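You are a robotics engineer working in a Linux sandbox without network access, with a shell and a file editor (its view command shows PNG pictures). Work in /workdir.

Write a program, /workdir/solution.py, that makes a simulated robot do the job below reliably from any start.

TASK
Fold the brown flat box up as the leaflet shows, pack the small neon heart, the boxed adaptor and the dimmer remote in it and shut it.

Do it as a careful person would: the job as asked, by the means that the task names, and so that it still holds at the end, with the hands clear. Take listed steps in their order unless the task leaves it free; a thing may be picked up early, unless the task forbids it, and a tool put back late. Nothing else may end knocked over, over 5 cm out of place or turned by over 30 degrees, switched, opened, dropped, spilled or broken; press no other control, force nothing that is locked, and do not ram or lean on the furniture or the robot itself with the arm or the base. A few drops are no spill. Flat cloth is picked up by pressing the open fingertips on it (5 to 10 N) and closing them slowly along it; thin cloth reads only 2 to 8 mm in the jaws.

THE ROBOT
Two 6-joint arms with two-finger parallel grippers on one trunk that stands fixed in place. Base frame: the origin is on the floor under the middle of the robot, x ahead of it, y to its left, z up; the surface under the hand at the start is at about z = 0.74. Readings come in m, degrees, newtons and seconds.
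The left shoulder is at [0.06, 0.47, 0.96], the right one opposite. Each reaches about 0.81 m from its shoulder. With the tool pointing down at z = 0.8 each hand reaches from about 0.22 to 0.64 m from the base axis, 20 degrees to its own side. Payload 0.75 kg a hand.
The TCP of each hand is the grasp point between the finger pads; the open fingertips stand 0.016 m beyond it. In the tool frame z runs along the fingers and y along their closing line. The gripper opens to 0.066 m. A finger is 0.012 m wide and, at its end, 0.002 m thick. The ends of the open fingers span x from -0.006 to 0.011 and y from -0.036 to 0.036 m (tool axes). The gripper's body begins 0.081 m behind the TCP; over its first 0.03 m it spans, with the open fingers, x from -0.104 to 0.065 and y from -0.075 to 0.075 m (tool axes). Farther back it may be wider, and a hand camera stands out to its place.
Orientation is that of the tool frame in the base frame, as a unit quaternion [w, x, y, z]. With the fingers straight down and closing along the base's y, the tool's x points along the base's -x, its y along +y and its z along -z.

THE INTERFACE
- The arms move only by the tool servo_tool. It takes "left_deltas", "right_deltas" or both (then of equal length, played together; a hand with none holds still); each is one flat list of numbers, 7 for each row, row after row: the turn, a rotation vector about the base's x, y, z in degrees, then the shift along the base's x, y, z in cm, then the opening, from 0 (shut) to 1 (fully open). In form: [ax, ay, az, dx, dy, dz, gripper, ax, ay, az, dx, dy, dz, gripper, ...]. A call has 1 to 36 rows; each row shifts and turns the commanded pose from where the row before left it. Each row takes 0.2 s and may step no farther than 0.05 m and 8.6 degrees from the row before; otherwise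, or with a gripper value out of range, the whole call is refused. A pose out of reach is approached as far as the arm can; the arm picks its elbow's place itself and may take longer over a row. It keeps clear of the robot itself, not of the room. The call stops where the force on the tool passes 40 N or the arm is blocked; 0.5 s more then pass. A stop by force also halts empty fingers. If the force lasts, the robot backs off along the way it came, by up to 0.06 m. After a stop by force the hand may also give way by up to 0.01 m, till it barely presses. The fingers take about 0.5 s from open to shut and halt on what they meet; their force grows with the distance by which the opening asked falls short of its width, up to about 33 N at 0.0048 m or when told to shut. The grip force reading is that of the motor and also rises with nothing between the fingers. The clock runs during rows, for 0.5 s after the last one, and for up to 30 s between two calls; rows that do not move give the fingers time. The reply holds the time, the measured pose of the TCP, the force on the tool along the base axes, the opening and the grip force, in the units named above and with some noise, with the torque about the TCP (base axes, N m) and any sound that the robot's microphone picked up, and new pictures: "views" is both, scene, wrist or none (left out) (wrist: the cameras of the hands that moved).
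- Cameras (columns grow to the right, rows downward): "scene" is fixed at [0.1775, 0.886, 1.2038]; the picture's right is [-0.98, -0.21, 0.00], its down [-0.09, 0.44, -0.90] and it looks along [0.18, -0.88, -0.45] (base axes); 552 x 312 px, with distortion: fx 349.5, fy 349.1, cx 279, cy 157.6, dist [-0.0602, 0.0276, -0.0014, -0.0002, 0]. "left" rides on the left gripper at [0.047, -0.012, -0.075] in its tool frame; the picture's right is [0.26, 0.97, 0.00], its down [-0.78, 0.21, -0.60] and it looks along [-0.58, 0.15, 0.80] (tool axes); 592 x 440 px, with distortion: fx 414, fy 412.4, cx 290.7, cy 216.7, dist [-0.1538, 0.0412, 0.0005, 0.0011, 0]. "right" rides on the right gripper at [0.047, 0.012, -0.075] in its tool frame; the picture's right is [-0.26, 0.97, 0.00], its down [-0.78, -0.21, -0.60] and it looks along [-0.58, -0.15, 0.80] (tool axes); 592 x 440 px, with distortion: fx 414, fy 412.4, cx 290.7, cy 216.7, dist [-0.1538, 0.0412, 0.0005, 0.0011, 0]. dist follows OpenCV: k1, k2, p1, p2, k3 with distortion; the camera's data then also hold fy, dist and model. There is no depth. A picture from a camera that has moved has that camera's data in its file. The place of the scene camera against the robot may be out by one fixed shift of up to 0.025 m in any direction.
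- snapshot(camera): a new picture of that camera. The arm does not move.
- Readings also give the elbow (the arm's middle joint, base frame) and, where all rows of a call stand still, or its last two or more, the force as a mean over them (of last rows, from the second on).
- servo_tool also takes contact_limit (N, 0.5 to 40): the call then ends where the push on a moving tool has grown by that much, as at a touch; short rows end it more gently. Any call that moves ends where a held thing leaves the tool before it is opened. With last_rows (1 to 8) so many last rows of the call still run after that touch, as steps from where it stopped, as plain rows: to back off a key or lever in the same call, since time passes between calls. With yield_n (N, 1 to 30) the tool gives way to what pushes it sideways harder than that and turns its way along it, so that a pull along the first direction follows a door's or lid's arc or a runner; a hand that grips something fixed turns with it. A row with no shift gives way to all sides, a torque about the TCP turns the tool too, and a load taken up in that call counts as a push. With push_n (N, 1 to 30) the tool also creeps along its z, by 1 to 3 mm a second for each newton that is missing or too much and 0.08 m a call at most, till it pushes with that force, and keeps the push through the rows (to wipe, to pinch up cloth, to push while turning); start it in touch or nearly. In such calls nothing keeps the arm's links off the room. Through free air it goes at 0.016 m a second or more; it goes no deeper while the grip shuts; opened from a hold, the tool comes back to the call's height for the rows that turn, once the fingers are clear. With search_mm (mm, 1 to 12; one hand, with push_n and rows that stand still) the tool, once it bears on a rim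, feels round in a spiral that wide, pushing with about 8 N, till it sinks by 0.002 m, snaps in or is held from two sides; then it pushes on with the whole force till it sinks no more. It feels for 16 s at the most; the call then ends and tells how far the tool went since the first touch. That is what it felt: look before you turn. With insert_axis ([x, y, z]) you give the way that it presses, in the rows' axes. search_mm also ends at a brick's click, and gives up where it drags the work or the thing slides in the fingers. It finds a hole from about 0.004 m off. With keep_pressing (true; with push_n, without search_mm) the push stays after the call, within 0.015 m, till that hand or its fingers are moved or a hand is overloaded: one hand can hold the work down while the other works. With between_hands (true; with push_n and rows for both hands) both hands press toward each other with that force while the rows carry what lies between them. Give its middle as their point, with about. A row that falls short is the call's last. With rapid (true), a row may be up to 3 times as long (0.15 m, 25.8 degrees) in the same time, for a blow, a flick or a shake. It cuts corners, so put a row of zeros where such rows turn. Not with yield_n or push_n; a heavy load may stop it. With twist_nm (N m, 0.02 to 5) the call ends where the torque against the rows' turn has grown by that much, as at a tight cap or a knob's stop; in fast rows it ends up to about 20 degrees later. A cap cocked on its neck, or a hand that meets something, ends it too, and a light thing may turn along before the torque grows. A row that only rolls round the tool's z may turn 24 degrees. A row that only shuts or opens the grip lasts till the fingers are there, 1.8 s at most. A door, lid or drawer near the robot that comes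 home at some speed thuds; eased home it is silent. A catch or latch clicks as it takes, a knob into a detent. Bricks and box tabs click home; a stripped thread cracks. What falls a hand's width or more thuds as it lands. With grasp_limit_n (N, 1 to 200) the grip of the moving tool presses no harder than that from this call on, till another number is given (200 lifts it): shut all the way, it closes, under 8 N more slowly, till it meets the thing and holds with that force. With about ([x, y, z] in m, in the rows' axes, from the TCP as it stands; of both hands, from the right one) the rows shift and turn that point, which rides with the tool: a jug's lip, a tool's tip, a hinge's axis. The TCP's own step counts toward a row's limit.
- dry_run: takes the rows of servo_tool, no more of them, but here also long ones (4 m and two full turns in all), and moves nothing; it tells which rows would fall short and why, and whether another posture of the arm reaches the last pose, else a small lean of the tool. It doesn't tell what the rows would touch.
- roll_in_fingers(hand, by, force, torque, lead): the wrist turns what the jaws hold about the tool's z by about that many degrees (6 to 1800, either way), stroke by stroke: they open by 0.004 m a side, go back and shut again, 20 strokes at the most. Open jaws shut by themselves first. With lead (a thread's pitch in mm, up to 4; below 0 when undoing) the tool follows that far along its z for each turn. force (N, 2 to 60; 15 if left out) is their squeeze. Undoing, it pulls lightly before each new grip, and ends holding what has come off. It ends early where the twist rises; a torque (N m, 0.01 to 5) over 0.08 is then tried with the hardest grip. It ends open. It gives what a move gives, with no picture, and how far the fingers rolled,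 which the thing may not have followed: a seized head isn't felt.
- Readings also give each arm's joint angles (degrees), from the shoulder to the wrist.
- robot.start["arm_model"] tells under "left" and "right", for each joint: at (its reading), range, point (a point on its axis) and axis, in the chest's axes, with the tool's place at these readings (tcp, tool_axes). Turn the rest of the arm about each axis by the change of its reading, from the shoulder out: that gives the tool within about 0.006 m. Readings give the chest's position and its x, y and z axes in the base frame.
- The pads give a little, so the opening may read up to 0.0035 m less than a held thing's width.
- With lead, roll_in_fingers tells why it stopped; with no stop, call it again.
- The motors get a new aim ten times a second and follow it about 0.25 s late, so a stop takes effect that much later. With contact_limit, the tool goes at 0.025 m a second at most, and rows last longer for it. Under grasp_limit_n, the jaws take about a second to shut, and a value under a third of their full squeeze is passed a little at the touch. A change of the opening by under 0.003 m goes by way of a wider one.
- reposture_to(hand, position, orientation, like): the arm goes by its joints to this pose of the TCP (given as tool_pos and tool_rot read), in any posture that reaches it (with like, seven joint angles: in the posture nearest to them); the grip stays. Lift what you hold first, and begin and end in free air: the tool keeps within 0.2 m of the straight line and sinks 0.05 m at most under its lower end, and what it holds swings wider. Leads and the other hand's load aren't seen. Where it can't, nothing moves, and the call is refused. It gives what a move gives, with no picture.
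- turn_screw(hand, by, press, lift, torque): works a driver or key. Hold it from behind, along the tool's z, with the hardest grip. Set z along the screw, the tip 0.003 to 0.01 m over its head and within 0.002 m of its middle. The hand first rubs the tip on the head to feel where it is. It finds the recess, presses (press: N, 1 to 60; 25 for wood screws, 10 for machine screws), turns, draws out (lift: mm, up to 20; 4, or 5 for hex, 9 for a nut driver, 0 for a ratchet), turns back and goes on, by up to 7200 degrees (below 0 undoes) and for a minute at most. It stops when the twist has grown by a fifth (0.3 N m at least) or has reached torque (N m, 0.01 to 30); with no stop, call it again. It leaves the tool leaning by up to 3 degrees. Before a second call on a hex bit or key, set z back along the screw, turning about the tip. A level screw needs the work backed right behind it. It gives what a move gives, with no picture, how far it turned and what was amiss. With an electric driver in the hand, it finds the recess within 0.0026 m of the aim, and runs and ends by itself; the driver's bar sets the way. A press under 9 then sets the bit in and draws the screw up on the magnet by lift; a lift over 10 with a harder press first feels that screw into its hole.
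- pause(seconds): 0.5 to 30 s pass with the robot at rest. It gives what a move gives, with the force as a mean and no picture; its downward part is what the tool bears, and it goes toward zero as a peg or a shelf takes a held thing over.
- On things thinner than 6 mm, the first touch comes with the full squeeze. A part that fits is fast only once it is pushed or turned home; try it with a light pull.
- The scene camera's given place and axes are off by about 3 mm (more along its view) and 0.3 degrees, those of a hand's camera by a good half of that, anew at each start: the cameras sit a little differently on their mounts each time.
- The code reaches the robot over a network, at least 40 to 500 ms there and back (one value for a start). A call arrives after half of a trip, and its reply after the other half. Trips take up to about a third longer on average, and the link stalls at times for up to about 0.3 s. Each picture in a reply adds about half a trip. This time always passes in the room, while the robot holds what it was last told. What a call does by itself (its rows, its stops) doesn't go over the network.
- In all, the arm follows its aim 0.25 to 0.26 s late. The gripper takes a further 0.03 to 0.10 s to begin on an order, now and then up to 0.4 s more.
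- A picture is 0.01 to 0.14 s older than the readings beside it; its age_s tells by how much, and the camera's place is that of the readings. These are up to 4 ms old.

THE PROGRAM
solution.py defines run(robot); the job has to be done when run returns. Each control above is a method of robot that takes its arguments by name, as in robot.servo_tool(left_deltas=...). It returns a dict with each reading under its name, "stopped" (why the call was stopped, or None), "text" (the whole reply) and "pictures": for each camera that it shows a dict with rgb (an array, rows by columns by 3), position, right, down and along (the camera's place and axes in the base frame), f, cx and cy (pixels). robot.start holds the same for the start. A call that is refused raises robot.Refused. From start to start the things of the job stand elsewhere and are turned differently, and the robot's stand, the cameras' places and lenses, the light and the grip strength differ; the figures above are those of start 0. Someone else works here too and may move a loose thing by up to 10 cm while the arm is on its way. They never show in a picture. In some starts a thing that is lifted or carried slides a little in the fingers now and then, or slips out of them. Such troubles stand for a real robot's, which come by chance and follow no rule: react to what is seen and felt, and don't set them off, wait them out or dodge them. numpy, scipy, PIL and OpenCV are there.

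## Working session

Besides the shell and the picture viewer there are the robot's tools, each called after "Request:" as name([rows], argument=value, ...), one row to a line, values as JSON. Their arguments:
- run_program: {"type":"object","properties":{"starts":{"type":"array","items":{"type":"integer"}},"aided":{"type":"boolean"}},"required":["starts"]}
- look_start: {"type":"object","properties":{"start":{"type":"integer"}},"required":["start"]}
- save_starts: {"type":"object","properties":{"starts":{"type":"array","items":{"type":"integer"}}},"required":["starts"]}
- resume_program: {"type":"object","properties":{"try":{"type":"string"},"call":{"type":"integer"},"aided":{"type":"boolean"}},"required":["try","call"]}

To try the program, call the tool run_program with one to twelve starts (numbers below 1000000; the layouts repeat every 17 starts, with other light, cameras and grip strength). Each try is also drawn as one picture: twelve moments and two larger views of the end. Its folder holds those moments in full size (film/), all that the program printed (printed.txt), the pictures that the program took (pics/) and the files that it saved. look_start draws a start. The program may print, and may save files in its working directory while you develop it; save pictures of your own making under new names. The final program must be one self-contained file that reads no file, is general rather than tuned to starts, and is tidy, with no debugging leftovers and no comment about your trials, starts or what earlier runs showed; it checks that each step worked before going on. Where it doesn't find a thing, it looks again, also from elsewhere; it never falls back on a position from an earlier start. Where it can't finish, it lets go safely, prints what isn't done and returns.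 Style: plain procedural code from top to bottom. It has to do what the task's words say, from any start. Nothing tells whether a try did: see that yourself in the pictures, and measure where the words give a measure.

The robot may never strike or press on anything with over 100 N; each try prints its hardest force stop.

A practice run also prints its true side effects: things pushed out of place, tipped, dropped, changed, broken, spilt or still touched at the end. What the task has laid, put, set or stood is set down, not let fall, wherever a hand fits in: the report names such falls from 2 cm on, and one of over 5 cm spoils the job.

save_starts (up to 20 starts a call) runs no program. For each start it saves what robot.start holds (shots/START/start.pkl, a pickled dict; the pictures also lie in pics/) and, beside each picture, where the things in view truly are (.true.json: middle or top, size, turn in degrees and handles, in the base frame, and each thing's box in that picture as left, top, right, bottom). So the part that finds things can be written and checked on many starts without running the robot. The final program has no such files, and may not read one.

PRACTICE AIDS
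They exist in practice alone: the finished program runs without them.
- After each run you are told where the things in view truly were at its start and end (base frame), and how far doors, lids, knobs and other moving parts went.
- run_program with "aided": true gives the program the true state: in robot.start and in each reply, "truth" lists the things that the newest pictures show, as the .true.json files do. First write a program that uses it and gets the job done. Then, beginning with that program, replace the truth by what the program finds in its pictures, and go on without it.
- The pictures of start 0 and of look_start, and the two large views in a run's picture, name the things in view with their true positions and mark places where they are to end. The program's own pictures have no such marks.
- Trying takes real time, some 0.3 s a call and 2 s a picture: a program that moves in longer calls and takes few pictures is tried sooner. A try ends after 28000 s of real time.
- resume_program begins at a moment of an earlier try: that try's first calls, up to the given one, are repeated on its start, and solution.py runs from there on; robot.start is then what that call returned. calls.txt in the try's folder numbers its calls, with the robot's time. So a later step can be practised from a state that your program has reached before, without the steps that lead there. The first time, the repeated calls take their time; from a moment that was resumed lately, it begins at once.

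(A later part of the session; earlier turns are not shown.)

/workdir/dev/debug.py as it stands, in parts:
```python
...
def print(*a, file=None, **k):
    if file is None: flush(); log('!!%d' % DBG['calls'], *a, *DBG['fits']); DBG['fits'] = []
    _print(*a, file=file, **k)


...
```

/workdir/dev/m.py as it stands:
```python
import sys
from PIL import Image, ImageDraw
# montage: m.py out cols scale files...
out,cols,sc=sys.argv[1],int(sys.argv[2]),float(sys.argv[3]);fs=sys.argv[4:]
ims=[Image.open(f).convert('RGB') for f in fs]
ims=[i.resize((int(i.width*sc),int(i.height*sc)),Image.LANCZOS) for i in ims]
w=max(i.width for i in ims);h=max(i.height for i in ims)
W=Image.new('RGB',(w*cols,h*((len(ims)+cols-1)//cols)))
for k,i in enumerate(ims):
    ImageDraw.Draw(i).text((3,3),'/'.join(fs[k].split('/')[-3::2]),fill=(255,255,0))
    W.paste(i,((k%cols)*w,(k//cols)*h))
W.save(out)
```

View /workdir/tmp/m1.png

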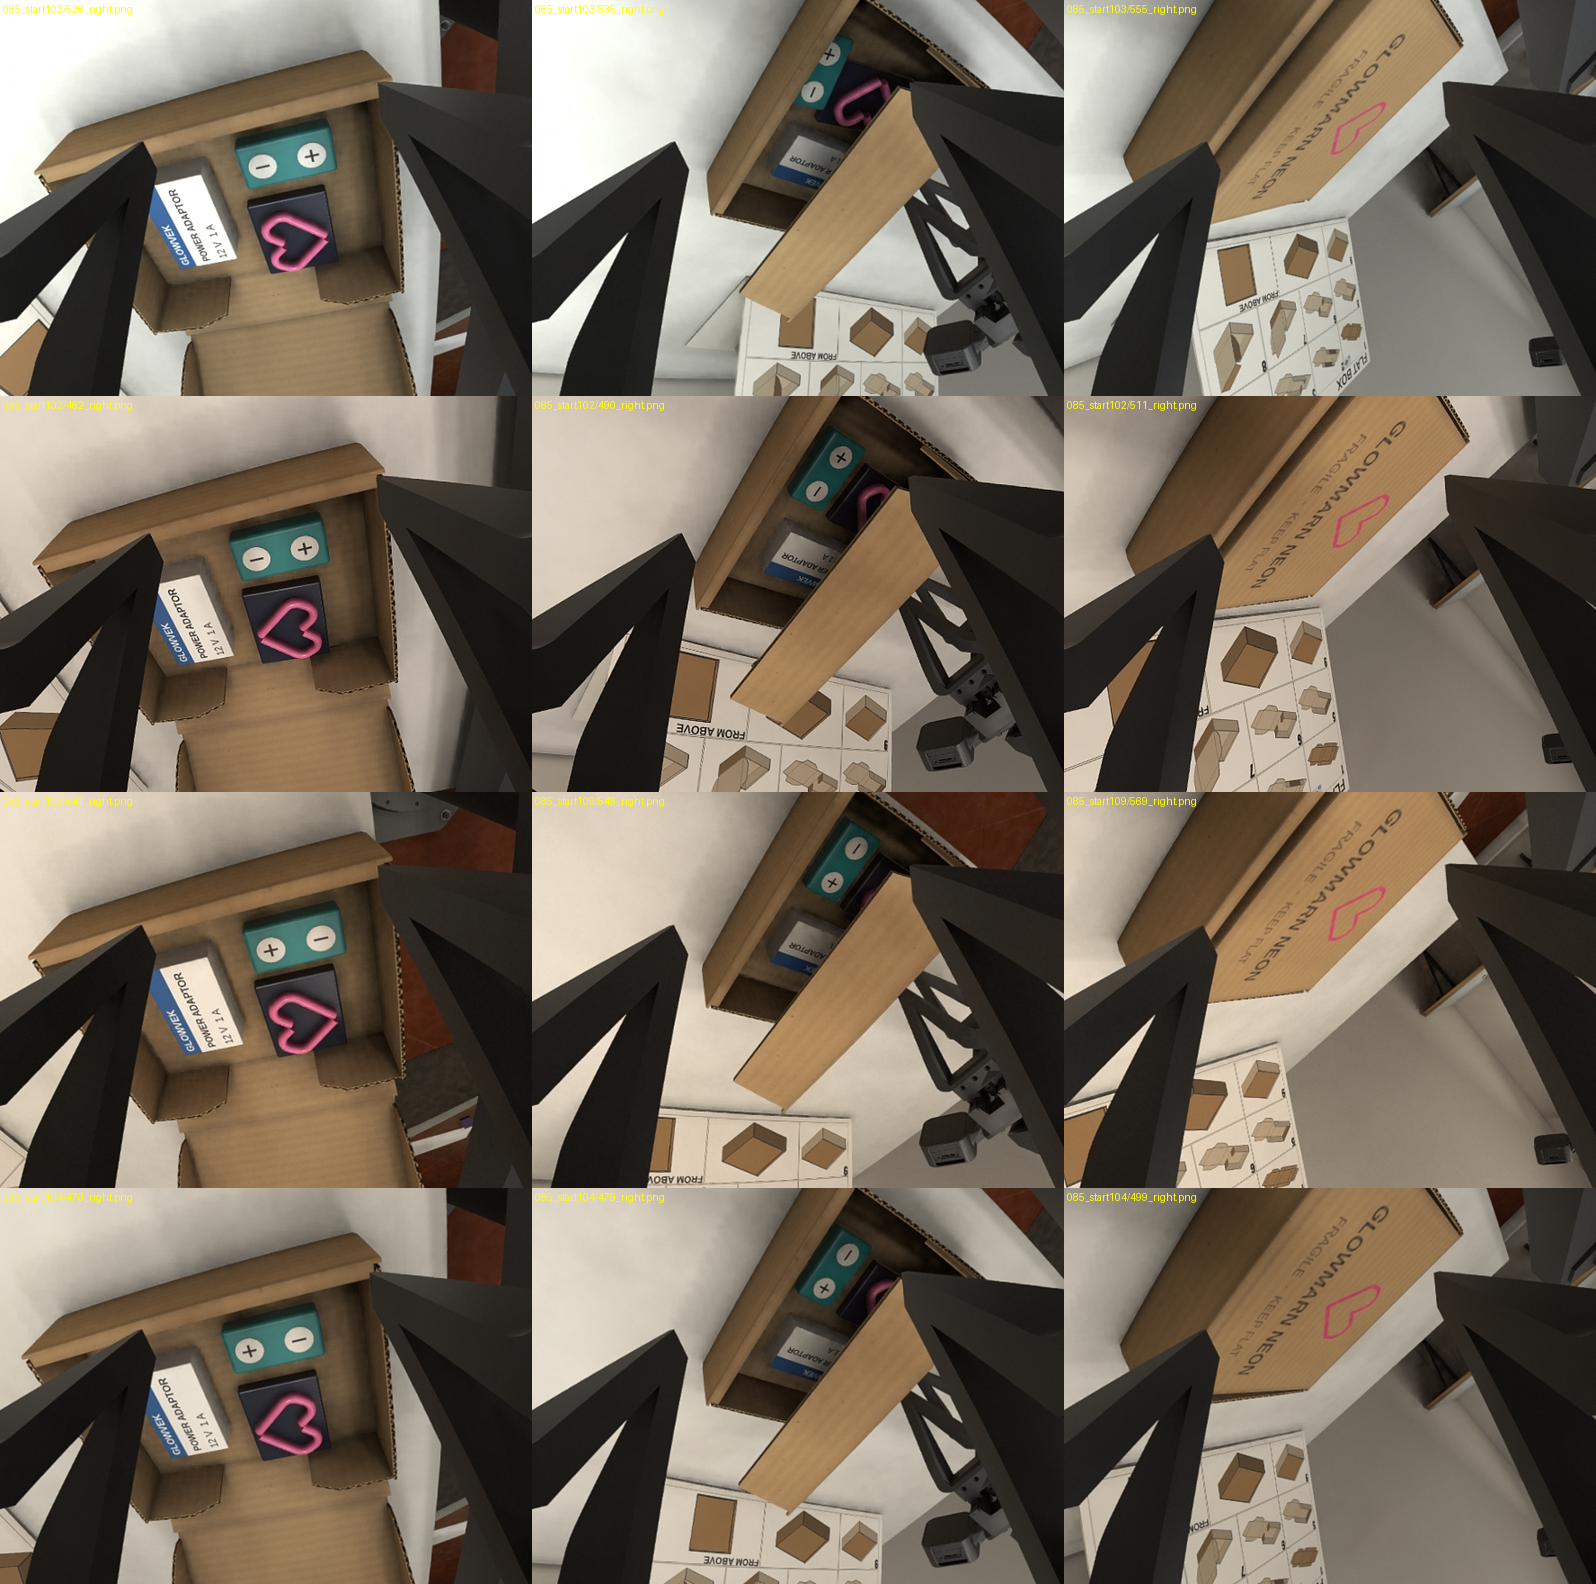

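```bash
cd /workdir; cat src/30_arms.py; cat dev/debug.py; cat dev/k3.py; ls runs/082_start51 | head -40
```

```text
# ---------------------------------------------------------------- the arms

JOINTS = [0, 1, 3, 4, 5, 6]
OPENING = 0.066
TIP = np.array([0.005, 0., 0.0175])  # middle between the fingers' ends, in the tool frame
LEAST = np.radians([-180, -180, 22, -180, -180, -180])  # the elbow is kept from stretching fully
SAG = np.radians([0., -0.3, 1.0, 0., -0.45, 0.])  # how far the joints rest from their aim
STICK = np.radians([0.22, 0.8, 0.55, 0.1, 0.25, 0.35])  # how far they trail it through friction
STIFFNESS = np.degrees([1.5, 2.9, 2.3, 0.8, 2.2, 0.25])  # N m per radian


def read_pose(hand):
    reading = W['reading']
    w, x, y, z = reading[hand + '_tool_rot']
    return np.array(reading[hand + '_tool_pos']), Rotation.from_quat([x, y, z, w]).as_matrix()


def set_up_arms(start):
    """Take each arm's geometry and its camera's place from the first readings."""
    chest, axes = np.array(start['chest position']), np.array(start['chest axes'])
    for hand in HANDS:
        model, camera, (tcp, tool) = start['arm_model'][hand], start['pictures'][hand], read_pose(hand)
        view = Rotation.from_matrix(np.column_stack([camera['right'], camera['down'], camera['along']])).as_matrix()
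        joint_axes = np.array(model['axis'])[JOINTS] @ axes
        W[hand] = {
            'home': np.radians(model['at'])[JOINTS], 'range': np.radians(model['range'])[JOINTS],
            'points': chest + np.array(model['point'])[JOINTS] @ axes,
            'axes': joint_axes / np.linalg.norm(joint_axes, axis=1)[:, None],
            'tcp': chest + np.array(model['tcp']) @ axes,
            'tool': Rotation.from_matrix((np.array(model['tool_axes']) @ axes).T).as_matrix(),
            'camera': ((camera['position'] - tcp) @ tool, tool.T @ view), 'white': table_colour(camera), 'grip': 1.0}
        forget_aim(hand)


def forward(hand, q):
    """The TCP's place, the tool's axes and the Jacobian at joint angles q."""
    arm = W[hand]
    matrix, shift, points, axes = np.eye(3), np.zeros(3), [], []
    for point, axis, change in zip(arm['points'], arm['axes'], q - arm['home']):
        points.append(matrix @ point + shift)
        axes.append(matrix @ axis)
        step = spin(axes[-1] * change)
        matrix, shift = step @ matrix, step @ (shift - points[-1]) + points[-1]
    tcp = matrix @ arm['tcp'] + shift
    return tcp, matrix @ arm['tool'], np.vstack([np.cross(axes, tcp - np.array(points)).T, np.array(axes).T])


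def inverse(hand, tcp, axes, q):
    """Joint angles near q that reach a pose, and by how much (m) they miss it."""
    weight = np.array([1, 1, 1, 0.1, 0.1, 0.1])
    low, high = W[hand]['range'].T
    low = np.maximum(low, LEAST)
    for _ in range(40):
        place, tool, jacobian = forward(hand, q)
        error = np.r_[tcp - place, unspin(axes @ tool.T)] * weight
        if np.linalg.norm(error) < 3e-5:
            break
        jacobian = jacobian * weight[:, None]
        step = np.linalg.solve(jacobian.T @ jacobian + 1e-5 * np.eye(6), jacobian.T @ error)
        q = np.clip(q + step * min(1, 0.3 / np.abs(step).max()), low + 0.02, high - 0.02)
    return q, np.linalg.norm(error)


def motor_angles(hand):
    """The joint readings, refined with the finer reading of the tool's pose."""
    q = np.radians(W['reading'][hand + '_joint angles'])[JOINTS]
    place, tool, jacobian = forward(hand, q)
    tcp, axes = read_pose(hand)
    weight = np.array([1, 1, 1, 0.1, 0.1, 0.1])
    jacobian = jacobian * weight[:, None]
    error = np.r_[tcp - place, unspin(axes @ tool.T)] * weight
    return q + np.linalg.solve(jacobian.T @ jacobian + 3e-3 * np.eye(6), jacobian.T @ error)


def tip_point(side):
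    """A point on the line between the fingers' ends, so many mm from its middle, in the tool frame."""
    return TIP + [0, side * MM, 0]


def tip_pose(hand, side=0):
    """Where the fingers' ends truly are, and the tool's true axes."""
    tcp, axes, _ = forward(hand, motor_angles(hand) + W['x'][ZEROS[hand]])
    return tcp + axes @ tip_point(side), axes


def width(hand):
    return W['reading'][hand + '_gripper_width'] / MM


def tool_axes(pointing, closing):
    """Tool axes with the fingers along 'pointing' and their closing line near 'closing'."""
    z = unit(pointing)
    x = unit(np.cross(closing, z))
    return np.column_stack([x, np.cross(z, x), z])


def stop(place, axes, gap=None, speed=150, press=None, side=0, swing=False):
    """One waypoint: the tips' place, the tool's axes, the opening (mm), the speed to it (mm/s), the force (N)
    with which the tips press there, which point between the tips is meant, and whether the arm may swing there
    by its joints instead of going straight."""
    return {'place': np.array(place), 'axes': axes, 'gap': gap, 'speed': speed, 'tip': tip_point(side),
            'press': np.zeros(3) if press is None else np.array(press), 'swing': swing}


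def box_stop(u, v, w, pointing=DOWN, closing=(1, 0, 0), **options):
    """A waypoint given in the box frame."""
    return stop(at(u, v, w), tool_axes(along(*pointing), along(*closing)), **options)


def posture(hand, point):
    """Joint angles that reach a waypoint with the forearm upright, or None."""
    tcp = point['place'] - point['axes'] @ point['tip']
    x, y, _ = tcp - 0.15 * point['axes'][:, 2] - W[hand]['points'][0]
    waist = np.degrees(np.arctan2(y, x)) * (-1 if hand == 'left' else 1)
    for roll in (0, 110, -110):
        q, error = inverse(hand, tcp, point['axes'], np.radians([waist, 25, 95, 0, 60, roll]))
        if error < 0.001:
            return q
    return None


def straight(hand, q, point, least):
    """The joint angles along a straight way to a waypoint."""
    tcp, axes, _ = forward(hand, q)
    place = tcp + axes @ point['tip']
    shift, twist = point['place'] - place, unspin(point['axes'] @ axes.T)
    pace = point['speed'] * MM * 0.2
    count = int(np.ceil(max(np.linalg.norm(shift) / pace, np.linalg.norm(twist) / min(0.11, pace * 12), least) - 0.02))
    path = []
    for t in np.arange(1, count + 1) / count:
        tool = spin(twist * t) @ axes
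        q, error = inverse(hand, place + shift * t - tool @ point['tip'], tool, q)
        if error > 0.004:
            raise Trouble(f'the {hand} hand cannot reach {point["place"].round(3)}')
        path.append(q)
    return path


def swinging(hand, q, point, least):
    """The joint angles along a swing of the joints to a waypoint."""
    goal = posture(hand, point)
    if goal is None:
        raise Trouble(f'the {hand} hand cannot reach {point["place"].round(3)}')
    rates = [forward(hand, q + (goal - q) * t)[2] @ (goal - q) for t in (0, 0.5, 1)]
    count = int(np.ceil(max(least, *(max(np.linalg.norm(r[:3]) / 0.04, np.linalg.norm(r[3:]) / 0.135) for r in rates))))
    return [q + (goal - q) * t for t in np.arange(1, count + 1) / count]


def plan(hand, stops):
    """Cut a path into rows: the motors' angles, the opening and the force for each."""
    arm = W[hand]
    zeros = W['x'][ZEROS[hand]]
    q, grip, press, rows = arm['goal'] + zeros, arm['grip'], arm['press'], []
    for point in stops:
        new_grip = grip if point['gap'] is None else min(1.0, point['gap'] * MM / OPENING)
        least = max(abs(new_grip - grip) / 0.5, np.linalg.norm(point['press'] - press) / 6, 0.5)
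        path = (swinging if point['swing'] else straight)(hand, q, point, least)
        for t, q in zip(np.arange(1, len(path) + 1) / len(path), path):
            rows.append((q - zeros, grip + (new_grip - grip) * t, press + (point['press'] - press) * t, point['tip']))
        grip, press = new_grip, point['press']
    return rows


def deltas(hand, rows):
    """Turn planned rows into servo_tool's rows, leading each joint by its sag and friction."""
    arm = W[hand]
    before, out = arm['goal'], []
    for q, grip, press, tip in rows:
        arm['lead'] = np.clip(arm['lead'] + 6 * (q - before), -STICK, STICK)
        _, axes, jacobian = forward(hand, q)
        torques = jacobian.T @ np.r_[press, np.cross(axes @ tip, press)]
        tcp, axes, _ = forward(hand, q + arm['lead'] - SAG + torques / STIFFNESS)
        shift, swing = tcp - arm['aim'][0], unspin(axes @ arm['aim'][1].T)
        part = min(1, 0.049 / max(np.linalg.norm(shift), 1e-9), np.radians(8.5) / max(np.linalg.norm(swing), 1e-9))
        arm['aim'] = (arm['aim'][0] + shift * part, spin(swing * part) @ arm['aim'][1])
        out += [*np.degrees(swing * part), *(shift * part * 100), grip]
        before = q
        arm.update(goal=q, grip=grip, press=press)
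    return [float(value) for value in out]


def forget_aim(hand):
    """After a stop the robot goes on from where the arm stands."""
    W[hand].update(aim=read_pose(hand), goal=motor_angles(hand), lead=SAG.copy(), press=np.zeros(3))


def count_clicks(reply):
    """Keep count of the clicks heard; only the front wall's tabs click."""
    W['clicks'] += sum(line.count('click') for line in reply['text'].splitlines() if line.startswith('heard'))


def listen(reading):
    W['reading'] = reading
    count_clicks(reading)


def wait(seconds):
    listen(W['robot'].pause(seconds=seconds))


def work(hand, *stops, **options):
    """Follow a path on which the hand may touch things."""
    rows, first = plan(hand, stops), 0
    while first < len(rows):
        listen(W['robot'].servo_tool(**{hand + '_deltas': deltas(hand, rows[first:first + 36])}, **options))
        debug_call(hand)
        text = W['reading']['text']
        if not W['reading']['stopped'] and 'out of reach' not in text:
            first += 36
            continue
        forget_aim(hand)
        left_tool = re.search(r'stopped in row (\d+).*held thing left', text)
        if not left_tool:
            raise Trouble(f'the {hand} hand was stopped ({W["reading"]["stopped"] or "out of reach"})')
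        first += max(1, int(left_tool[1]) - 1)


def go(hand, *stops, **options):
    """Follow a path that ends in free air, so that what the hand misses its goal by is an error of the aim."""
    work(hand, *stops, **options)
    arm, q = W[hand], motor_angles(hand)
    arm.update(aim=forward(hand, q + arm['lead'] - SAG)[:2], goal=q)


def set_jaws(hand, gap, **options):
    """Open or shut the jaws and leave the arm as it is."""
    tcp, axes, _ = forward(hand, W[hand]['goal'] + W['x'][ZEROS[hand]])
    work(hand, *[stop(tcp + axes @ TIP, axes, gap, press=W[hand]['press'])] * 2, **options)


def miss(hand, point):
    """How far (mm, along the room's axes) the tips are from a waypoint."""
    place, axes = tip_pose(hand)
    return (place + axes @ (point['tip'] - TIP) - point['place']) / MM


def settle(hand, point, within=1.5):
    """Go to a waypoint in free air and correct till the tips are within so many mm of it, sideways."""
    for _ in range(4):
        go(hand, point)
        if np.linalg.norm(miss(hand, point)[:2]) < within:
            break


def enter(hand, point, within=6):
    """Move the fingers in beside something, and make sure that they have not landed on it."""
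    work(hand, point)
    if abs(miss(hand, point) @ point['axes'][:, 2]) > within:
        raise Trouble(f'the {hand} hand has landed on something')


def stay(hand):
    """Let the next path begin where the hand has got to."""
    W[hand]['goal'] = motor_angles(hand)


def touched(hand, side, way, point, noise):
    """Correct the estimate: a fingertip touches a plane of the box frame, given by its normal and a point."""
    q = motor_angles(hand)
    tcp, axes, jacobian = forward(hand, q + W['x'][ZEROS[hand]])
    lever = axes @ tip_point(side)
    slope = np.zeros(SIZE)
    slope[ZEROS[hand]] = np.r_[way, np.cross(lever, way)] @ jacobian
    slope[BOX] = -way[0], -way[1], -np.cross(tcp + lever - box_frame()[0], way)[2], -way[2]
    gain = W['P'] @ slope / (slope @ W['P'] @ slope + (noise * MM) ** 2)
    W['x'] = W['x'] + gain * (way @ (point - tcp - lever))
    W['P'] = W['P'] - np.outer(gain, slope @ W['P'])


import pickle, base64, zlib, time
np.set_printoptions(precision=1, suppress=True, linewidth=200)
DBG = {'calls': 0, 'truth': {}, 'truth_now': {}, 'loud': False, 'notes': [], 'fits': []}
SHORT = {'left side': 'side-', 'right side': 'side+', 'front wall': 'front', 'back wall': 'back', 'wall top': 'top', 'inner wall': 'inner',
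         'left front ear': 'front ear-', 'right front ear': 'front ear+', 'left back ear': 'back ear-', 'right back ear': 'back ear+',
         'lid': 'lid', 'lid flap': 'flap', 'left lid wing': 'wing-', 'right lid wing': 'wing+'}


def wrap(robot):
    def proxy(name):
        def call(**k):
            if name != 'dry_run':
                DBG['calls'] += 1
            r = getattr(robot, name)(**k)
            if 'truth' in r:
                DBG['truth_now'] = things(r)
                DBG['truth'].update(things(r))
            return r
        return staticmethod(call)
    if 'truth' in robot.start:
        DBG['truth'].update(things(robot.start))
    return type('R', (), dict({n: proxy(n) for n in ('servo_tool', 'snapshot', 'pause', 'dry_run', 'reposture_to')}, start=robot.start, Refused=robot.Refused))


def things(r):
    t = r['truth']
    t = t['things'] if isinstance(t, dict) else t
    return {SHORT.get(a['name'].replace('brown flat box ', ''), a['name']): a for a in t}


def log(*a, **k):
    with open('log.txt', 'a') as f:
        print(*a, file=f, **k)


def debug_note(*a):
    DBG['notes'] += ['%.1f' % v if isinstance(v, float) else str(v) for v in a]


def flush():
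    if DBG['notes']: log('   ', *DBG['notes'])
    DBG['notes'] = []


def debug_call(h):
    r = W['reading']
    p, A = tip_pose(h)
    g, B, _ = forward(h, W[h]['goal'] + W['x'][ZEROS[h]])
    R = box_frame()[1].T
    s = '#%d t%.0f %s %s e%s F%s w%.1f N%.0f' % (DBG['calls'], r['clock'], h[0], in_box(p), R @ (p - g - B @ TIP) * 1000, (R @ r[h + '_force']).round(0), width(h), r[h + '_finger_force'])
    extra = ' '.join(l for l in r['text'].split('\n') if not l.startswith(('left_', 'right_', 'clock', 'chest', 'head', 'left joints', 'right joints')))
    s += ' ' + re.sub(r'stops so far: \d+, the hardest at \d+ N', '', extra)
    with open('moves.txt', 'a') as f:
        print(s, file=f)
    if DBG['loud'] or r['stopped'] or 'heard' in r['text'] or 'out of reach' in r['text']:
        flush(); log(s[:260])


def state():
    return {k: v if k != 'reading' else {a: b for a, b in v.items() if a != 'pictures'} for k, v in W.items() if k != 'robot'}


def debug_picture(picture):
    with open('pic_%03d.pkl' % DBG['calls'], 'wb') as f:
        pickle.dump(dict(picture=picture, W=state(), truth=DBG['truth_now']), f)


def short(k):
    return k.replace('ont ear', 'e').replace('ack ear', 'e')


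def tell(tag='', cam='scene'):
    if not DBG['truth']: return
    r = W['robot'].snapshot(camera=cam); count_clicks(r); flush()
    if 'heard' in r['text']: log('HEARD in snapshot')
    t = DBG['truth_now']; b = t.get('brown flat box')
    log('T%d' % DBG['calls'], tag, b and (*b['centre'], b['yaw'], b['tilt']), ' '.join('%s=%.0f' % (short(k), v['now']) for k, v in sorted(t.items()) if abs(v.get('now', 0)) > 2))


def debug_look(names):
    flush(); t = DBG['truth_now']; b = t.get('brown flat box'); x = W['x']
    s = 'L%d t%.0f (%.3f %.3f %.0f)' % (DBG['calls'], W['reading']['clock'], x[0], x[1], np.degrees(x[2]))
    if b: s += ' e(%.0f %.0f %.0f)' % ((x[0] - b['centre'][0]) * 1000, (x[1] - b['centre'][1]) * 1000, np.degrees(x[2]) - b['yaw'])
    for k in CREASES:
        if k in names or k in t and abs(t[k]['now'] - angle(k)) > 5:
            s += ' %s=%.0f' % (short(k), angle(k)) + ('/%.0f' % t[k]['now'] if k in t else '')
    log(s, *DBG['fits']); DBG['fits'] = []


def checkpoint(tag):
    flush(); log('== %s %d t%.0f' % (tag, DBG['calls'], W['reading']['clock']), end=' ')
    with open('ck_%s.pkl' % tag, 'wb') as f:
        pickle.dump((state(), DBG['calls']), f)


def restore(robot):
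    far = lambda s: abs(s[0]['reading']['clock'] - robot.start.get('clock', 0)) * 0.001 + sum(np.linalg.norm(np.subtract(s[0]['reading'][h + '_tool_pos'], robot.start.get(h + '_tool_pos', 0))) for h in HANDS)
    old, DBG['calls'] = min(pickle.loads(zlib.decompress(base64.b64decode(RESUME))), key=far)
    W.update(old); W['robot'] = wrap(robot); DBG['truth'] = {'x': 0} if 'truth' in robot.start else {}


def debug_fit(picture, n, share, x):
    DBG['fits'].append('%s%d:%.2f' % (picture['hand'][0], n, share))


_print = print
def print(*a, file=None, **k):
    if file is None: flush(); log('!!%d' % DBG['calls'], *a, *DBG['fits']); DBG['fits'] = []
    _print(*a, file=file, **k)


def begin(robot):
    if RESUME: return restore(robot)
    W.update(robot=wrap(robot), reading=robot.start, clicks=0)
    set_up_estimate(); set_up_arms(robot.start)


debug_tell = tell


def debug_spot(name, score, whole, place, yaw):
    t = [v for k, v in DBG['truth_now'].items() if name in k]
    if score < 0.3: return
    s = 'S%d %s %.2f%s (%.3f %.3f %.0f)' % (DBG['calls'], name[-6:], score, 'W' if whole else '', *place, yaw)
    if t: s += ' e(%.0f %.0f %.0f)' % (*((place - t[0]['centre'][:2]) * 1000), (yaw - t[0]['yaw'] + 90) % 180 - 90)
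    flush(); log(s)
import traceback
def run(robot):
    begin(robot)
    try:
        for n, (text, step, *arguments) in enumerate(STEPS):
            if n >= W.get('step', 0):
                W['step'] = n; checkpoint('%02d' % n); log('>>', text)
                attempt(step, *arguments)
        W['step'] = 99; checkpoint('99'); log('DONE')
    except Trouble as t: print('gave up', t)
    except Exception: print(traceback.format_exc()[-700:])
    try: clear_hands()
    except Trouble as t: print('not clear', t)
    tell('end')
calls.txt
ck_00.pkl
ck_01.pkl
ck_02.pkl
ck_03.pkl
ck_04.pkl
ck_05.pkl
ck_06.pkl
ck_07.pkl
ck_08.pkl
ck_09.pkl
ck_10.pkl
ck_11.pkl
ck_12.pkl
ck_13.pkl
ck_14.pkl
ck_15.pkl
ck_16.pkl
ck_17.pkl
ck_18.pkl
ck_99.pkl
film
film.png
log.txt
moves.txt
pic_003.pkl
pic_005.pkl
pic_013.pkl
pic_015.pkl
pic_017.pkl
pic_019.pkl
pic_021.pkl
pic_023.pkl
pic_025.pkl
pic_027.pkl
pic_029.pkl
pic_031.pkl
pic_043.pkl
pic_059.pkl
pic_073.pkl
```

```bash
cd /workdir; L=""; for d in runs/082_start* runs/078_start*; do L="$L $(ls $d/pics/*_right.png | tail -1)"; done; python3 dev/m.py tmp/m1.png 6 0.5 $L; tail -22 runs/082_start51/log.txt | cut -c1-260; tail -16 runs/082_start51/moves.txt | cut -c1-220
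```

```text
S403 daptor 0.78W (0.394 0.092 268)
== 16 403 t878 >> packing the dimmer remote
L405 t880 (0.353 0.087 -1) r172:0.99
S407 remote 0.76W (0.281 -0.181 69)
S409 remote 0.81W (0.282 -0.180 249)
    jaws 33.0 jaws 33.0 down [0.1 0.  3.4] 33.0
L419 t908 (0.352 0.085 -1) r168:0.99
S419 remote 0.86W (0.319 0.056 180)
== 17 419 t908 >> checking the contents
L421 t910 (0.353 0.085 -1) r166:0.99
S421  heart 0.81W (0.323 0.129 88)
L423 t912 (0.352 0.085 -1) r171:0.99
S423 daptor 0.78W (0.394 0.089 269)
L425 t914 (0.352 0.084 -1) r170:1.00
S425 remote 0.85W (0.319 0.056 180)
== 18 425 t914 >> shutting the box
L428 t920 (0.352 0.085 -1) back=38 lid=3 l230:0.99
L431 t926 (0.352 0.084 -1) r148:1.00
L439 t957 (0.352 0.081 -1) lid=51 flap=48 r196:0.87 r196:0.87 r196:0.87
L450 t982 (0.352 0.078 -2) r128:0.98
L459 t1009 (0.350 0.074 -2) r134:0.79 r131:0.99
== 99 459 t1009 DONE
#445 t973 r [ -0.3 -60.1  65.3] e[-0.3 -3.2  0.8] F[-2. -4.  1.] w32.1 N0 
#446 t974 r [ -0.6 -59.6  57. ] e[-0.6 -2.2  7.5] F[-1. -1. 21.] w31.9 N0 
#448 t978 r [  0.  -62.5 147.6] e[ 0.6 -2.9  0.7] F[ 1. -0. -2.] w31.9 N0 
#449 t982 r [ -41.3 -127.6  115.3] e[-1.3  2.4  5.3] F[ 2.  3. -2.] w63.4 N0 
#451 t987 r [  0.4 -43.9 108.4] e[ 0.4 -3.7 -6.9] F[-3. -5.  0.] w31.7 N0 
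#452 t991 r [ -2.5 -56.   50.2] e[-2.5  1.4  0.7] F[ 2.  4. 17.] w30.7 N0 
#454 t997 r [ -2.5 -54.5 140.4] e[0.2 2.  0.2] F[-0.  0. -2.] w31.7 N0 
#455 t999 l [ -0.5 124.  164.6] e[-0.5 -1.9  2.1] F[-1. -1. -3.] w65.9 N0 
#457 t1005 l [-30.5 343.6 243.5] e[1.5 1.9 3.2] F[-0.  0. -2.] w65.9 N0 
#458 t1009 r [ -40.8 -127.9  116.5] e[-0.8  2.1  6.5] F[ 2.  2. -2.] w63.6 N0 
#460 t1012 l [-27.6 347.1 245.6] e[0.1 0.1 0.4] F[ 0. -0. -1.] w65.9 N0 
#461 t1014 l [-28.3 346.6 325.1] e[-0.1 -0.2 -0.2] F[-2.  2. -2.] w65.9 N0 
#462 t1015 l [-28.2 344.6 235.6] e[ 1.2 -0.6 -4.6] F[ 0. -0.  2.] w65.9 N0 
#463 t1016 r [ -39.7 -125.1  117.5] e[ 0.2 -0.1  0.6] F[ 2.  2. -2.] w63.6 N0 
#464 t1018 r [ -39.1 -182.4  175.6] e[-0.7  0.4  3.4] F[ 2.  3. -1.] w63.6 N0 
#465 t1022 r [  -8.8 -324.4  243.2] e[2.5 0.2 3. ] F[-1.  1. -2.] w63.6 N0 
```

View /workdir/tmp/m1.png

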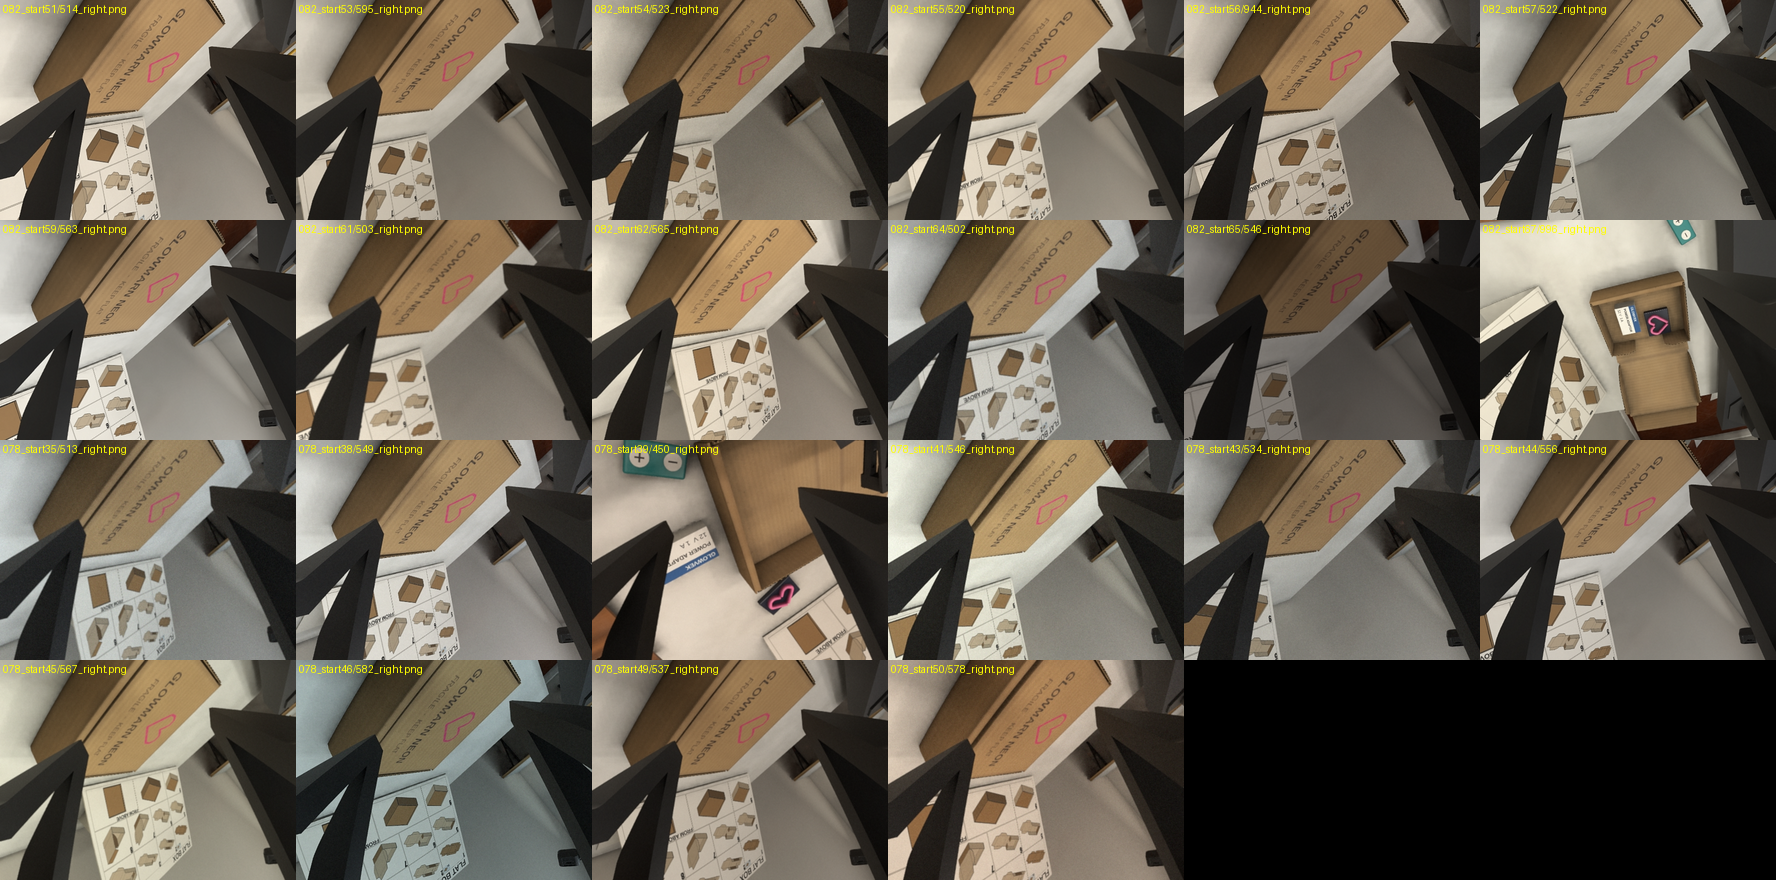

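```bash
cd /workdir; for d in runs/078_start* runs/082_start*; do c=$(grep -o '== 18 [0-9]*' $d/log.txt | awk '{print $3}'); [ -z "$c" ] && continue; echo -n "$d: "; python3 - $d $c <<'E'
import sys,re
d,c=sys.argv[1],int(sys.argv[2])
out=[]
for l in open(d+'/moves.txt'):
    m=re.match(r'#(\d+) t(\d+) (\w) \[(.*?)\] e\[(.*?)\] F\[(.*?)\]',l)
    if not m or int(m[1])<c: continue
    p=[float(x) for x in m[4].split()]; F=[float(x) for x in m[6].split()]
    if m[3]=='r' and F[2]>9 and -70<p[1]<-45: out.append('v%.0f w%.1f F%.0f'%(p[1],p[2],F[2]))
    if m[3]=='l' and p[2]<90 and p[1]<125 : out.append('L v%.0f w%.0f F%.0f'%(p[1],p[2],F[1]))
print(' | '.join(out))
E
done; cat src/45_look.py
```

```text
runs/078_start35: L v61 w71 F6 | v-59 w58.9 F24 | v-56 w52.9 F15
runs/078_start38: L v56 w72 F4 | v-60 w49.5 F17 | v-56 w55.4 F23
runs/078_start41: L v56 w72 F5 | v-60 w51.8 F17 | v-55 w54.8 F20
runs/078_start43: L v57 w72 F5 | v-60 w53.8 F21 | v-56 w50.4 F15
runs/078_start44: L v57 w72 F5 | v-60 w50.7 F18 | v-56 w53.3 F21
runs/078_start45: L v58 w71 F5 | v-60 w51.7 F18 | v-57 w54.8 F17
runs/078_start46: L v58 w73 F5 | v-57 w50.9 F16 | v-56 w51.7 F17
runs/078_start49: L v58 w71 F5 | v-61 w50.4 F18 | v-56 w51.1 F17
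runs/078_start50: L v80 w76 F25 | v-57 w53.2 F18 | v-57 w55.6 F21
runs/082_start51: L v58 w72 F4 | v-60 w57.0 F21 | v-56 w50.2 F17
runs/082_start53: L v58 w71 F5 | v-61 w56.4 F21 | v-55 w51.7 F11
runs/082_start54: L v58 w71 F4 | v-60 w52.5 F18 | v-55 w52.2 F18
runs/082_start55: L v58 w74 F5 | v-61 w57.9 F23 | v-55 w50.3 F19
runs/082_start56: L v57 w72 F4 | v-60 w52.0 F18 | v-56 w50.1 F16
runs/082_start57: L v56 w74 F7 | v-59 w52.8 F20 | v-57 w51.3 F18
runs/082_start59: L v59 w72 F4 | v-59 w55.6 F22 | v-56 w52.8 F17
runs/082_start61: L v59 w72 F8 | v-60 w52.3 F19 | v-56 w51.7 F18
runs/082_start62: L v58 w71 F5 | v-60 w55.7 F23 | v-55 w50.3 F16
runs/082_start64: L v60 w73 F5 | v-59 w58.0 F24 | v-55 w50.7 F17
runs/082_start65: L v59 w71 F5 | v-47 w66.5 F21 | v-58 w56.7 F23 | v-54 w49.8 F18


# ---------------------------------------------------------------- looking and getting about

PARKING = {'left': [0.33, 0.42, 0.98], 'right': [0.33, -0.25, 0.98]}


def spread(index):
    return np.sqrt(np.diag(W['P'])[index])


def expect(name, degrees, give_or_take):
    """Set what a crease's angle should be after it was worked on."""
    index = ANGLE[name]
    W['x'][index] = np.radians(degrees)
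    W['P'][index] = W['P'][:, index] = 0
    doubt(index, np.radians(give_or_take))


def shaken(*names, by=4):
    """Allow for some creases having given way a little."""
    for name in names:
        doubt(ANGLE[name], np.radians(by))


def locate(picture):
    """Correct the estimate by a picture; if the box is not about where it should be, search more widely."""
    span, fits = np.zeros(SIZE), []
    span[list(ANGLE.values())] = 2.5 * spread(list(ANGLE.values()))
    near = 2.5 * spread(POSE) + spread(ZEROS[picture['hand']]).max() * np.array([1, 1, 3])
    for span[POSE], handicap in ((near, 0), (near, 0), ((0.12, 0.12, 0.7), 0.04)):
        covariance = W['P'].copy()
        if handicap:
            covariance[POSE, POSE] += np.diag(span[POSE] / 2) ** 2
        share, *fit = fit_box(picture, search_box([picture], W['x'] - span, W['x'] + span), covariance)
        fits.append((share - handicap, *fit))
        if share > 0.9:
            break
    return accept(*max(fits, key=lambda fit: fit[0]))


def well_known(names):
    """Whether the box's place and the named creases are known well enough, the arms' own errors aside."""
    index = [0, 1, 2, *ANGLE.values()]
    spreads = dict(zip(index, np.sqrt(np.diag(np.linalg.inv(np.linalg.inv(W['P'])[np.ix_(index, index)])))))
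    limits = {0: 0.0015, 1: 0.002, 2: 0.012, **{ANGLE[name]: 0.05 for name in names}}
    return all(spreads[i] < limit for i, limit in limits.items())


def look(hand, views, *names):
    """Measure the box's place and the named creases anew, from as many of the views as it takes.
    A view is the tips' place in the box frame, and may add the tool's pointing and closing directions.
    Gives the last picture."""
    make_way_for(hand)
    doubt(POSE, [0.012, 0.012, 0.06])
    for count, view in enumerate(views * 3):
        if count == 2 * len(views):
            shaken(*CREASES, by=12)
        before, point = box_frame()[0], box_stop(*view, gap=66, swing=True)
        if posture(hand, point) is None:
            continue
        go(hand, point, grasp_limit_n=200)
        picture = take_picture(hand)
        if locate(picture) and np.linalg.norm(box_frame()[0] - before) < 0.04 and well_known(names):
            debug_look(names)
            return picture
    raise Trouble('the box cannot be made out')


def back_off(hand, distance=80):
    """Open the jaws a little and draw the fingers straight back, giving way to the robot itself if need be."""
    stay(hand)
    place, axes = tip_pose(hand)
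    work(hand, stop(place, axes, min(66, width(hand) + 14)), grasp_limit_n=200)
    back, aside = -axes[:, 2] * distance * MM, unit((place - tip_pose(OTHER[hand])[0]) * [1, 1, 0]) * 0.05
    ahead = np.array([0.05, 0, 0])
    for step in (back, back / 2 + aside, back / 2 + ahead, back / 2, aside, ahead):
        try:
            go(hand, stop(place + step, axes, speed=80))
            return
        except Trouble:
            stay(hand)
    raise Trouble(f'the {hand} hand cannot be drawn back')


def park(hand):
    """Take a hand up and away from the work."""
    if np.linalg.norm(tip_pose(hand)[0] - PARKING[hand]) > 0.03:
        if tip_pose(hand)[0][2] < at(0, 0, 100)[2]:
            back_off(hand, 100)
        go(hand, stop(PARKING[hand], tool_axes(DOWN, [0, 1, 0]), 66, swing=True), grasp_limit_n=200)


def make_way_for(hand):
    """Park the other hand unless it holds or presses something."""
    other = OTHER[hand]
    if W[other]['grip'] > 0 and not W[other]['press'].any():
        park(other)


def attempt(step, *arguments, tries=4):
    """Do a step; where it goes wrong, let go, take both hands away and begin it again."""
    for tries_left in reversed(range(tries)):
        try:
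            return step(*arguments)
        except Trouble as trouble:
            if not tries_left:
                raise
            print('Once more, because', trouble)
            clear_hands()


def clear_hands():
    """Let go and park both hands; where one is in the other's way, the other goes first."""
    waiting = sorted(HANDS, key=lambda hand: -tip_pose(hand)[0][2])
    for _ in range(5):
        hand = waiting.pop(0)
        try:
            back_off(hand)
            park(hand)
        except Trouble:
            waiting.append(hand)
        if not waiting:
            return
    raise Trouble('the hands cannot be taken away')


def press_on(hand, place, axes, force, gap, height=100):
    """Set the fingertips down on a place from so many mm above it, and press."""
    go(hand, stop(place + UP * height * MM, axes, gap, swing=True))
    settle(hand, stop(place + UP * 0.018, axes, speed=120), 2)
    work(hand, stop(place - UP * 0.003, axes, speed=25))
    stay(hand)
    place, axes = tip_pose(hand)
    work(hand, stop(place, axes, press=DOWN * force))
    return place


def lift_off(hand, height=90):
    """Take the fingertips straight up from what they press on."""
    stay(hand)
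    place, axes = tip_pose(hand)
    go(hand, stop(place + UP * 0.015, axes, speed=50), stop(place + UP * height * MM, axes))


def find_blank():
    """Find the flat blank from high above, looking from more places if need be."""
    park('right')
    low, high = W['x'].copy(), W['x'].copy()
    low[POSE], high[POSE] = (0.2, -0.02, -1.1), (0.62, 0.36, 1.1)
    doubt(POSE, [0.2, 0.2, 1])
    for x, near, far in ((0.38, 0.2, 0.4), (0.46, 0.27, 0.45), (0.3, 0.1, 0.33)):
        pictures = []
        for y in (near, far):
            go('left', stop([x, y, 1.0], tool_axes(DOWN, [1, 0, 0]), 66, swing=True))
            pictures.append(take_picture('left'))
        guess = search_box(pictures, low, high)
        if accept(*fit_box(pictures[0], guess, W['P'])) and locate(pictures[1]):
            return
    raise Trouble('the flat box cannot be found')


def calibrate(hand, views):
    """Learn the errors of an arm's readings by seeing the box from several sides.
    A view is the tips' place from the box's middle (mm) and the tool's directions, all along the room's axes."""
    doubt(POSE, [0.002, 0.002, 0.004])
    good = 0
    for *place, pointing, closing in views:
        go(hand, stop(box_frame()[0] + np.array(place) * MM, tool_axes(pointing, closing), 66, swing=True))
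        good += locate(take_picture(hand))
    debug_look(())
    if good < len(views) - 2:
        raise Trouble(f'the {hand} camera does not make out the box')


def drag_blank():
    """Slide the flat blank to where the left hand reaches its far side."""
    for _ in range(4):
        frames = panel_frames(W['x'])
        farthest = max((CORNERS[name] @ matrix[0] + origin[0]).max() for name, (matrix, origin) in frames.items())
        x, y = W['x'][:2]
        shift = np.array([min(np.clip(x, 0.33, 0.36) - x, max(0, 0.53 - farthest)), max(0, 0.22 - y), 0])
        if np.linalg.norm(shift) < 0.025:
            return
        axes = tool_axes(DOWN, [0, 1, 0])
        place = press_on('left', at(np.clip((0.36 - x) / MM, -30, 30), 60, CARD), axes, 14, 30)
        work('left', stop(place + shift, axes, speed=60, press=DOWN * 16 + 6 * unit(shift)))
        W['x'][:2] += (tip_pose('left')[0] - place)[:2]
        lift_off('left')
        doubt(POSE, [0.015, 0.015, 0.1])
        go('left', stop(at(0, 0, 0) + [0.01, 0.03, 0.22], tool_axes(DOWN, [1, 0, 0]), 66, swing=True))
        if not locate(take_picture('left')):
            find_blank()
    raise Trouble('the flat box does not slide')
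```

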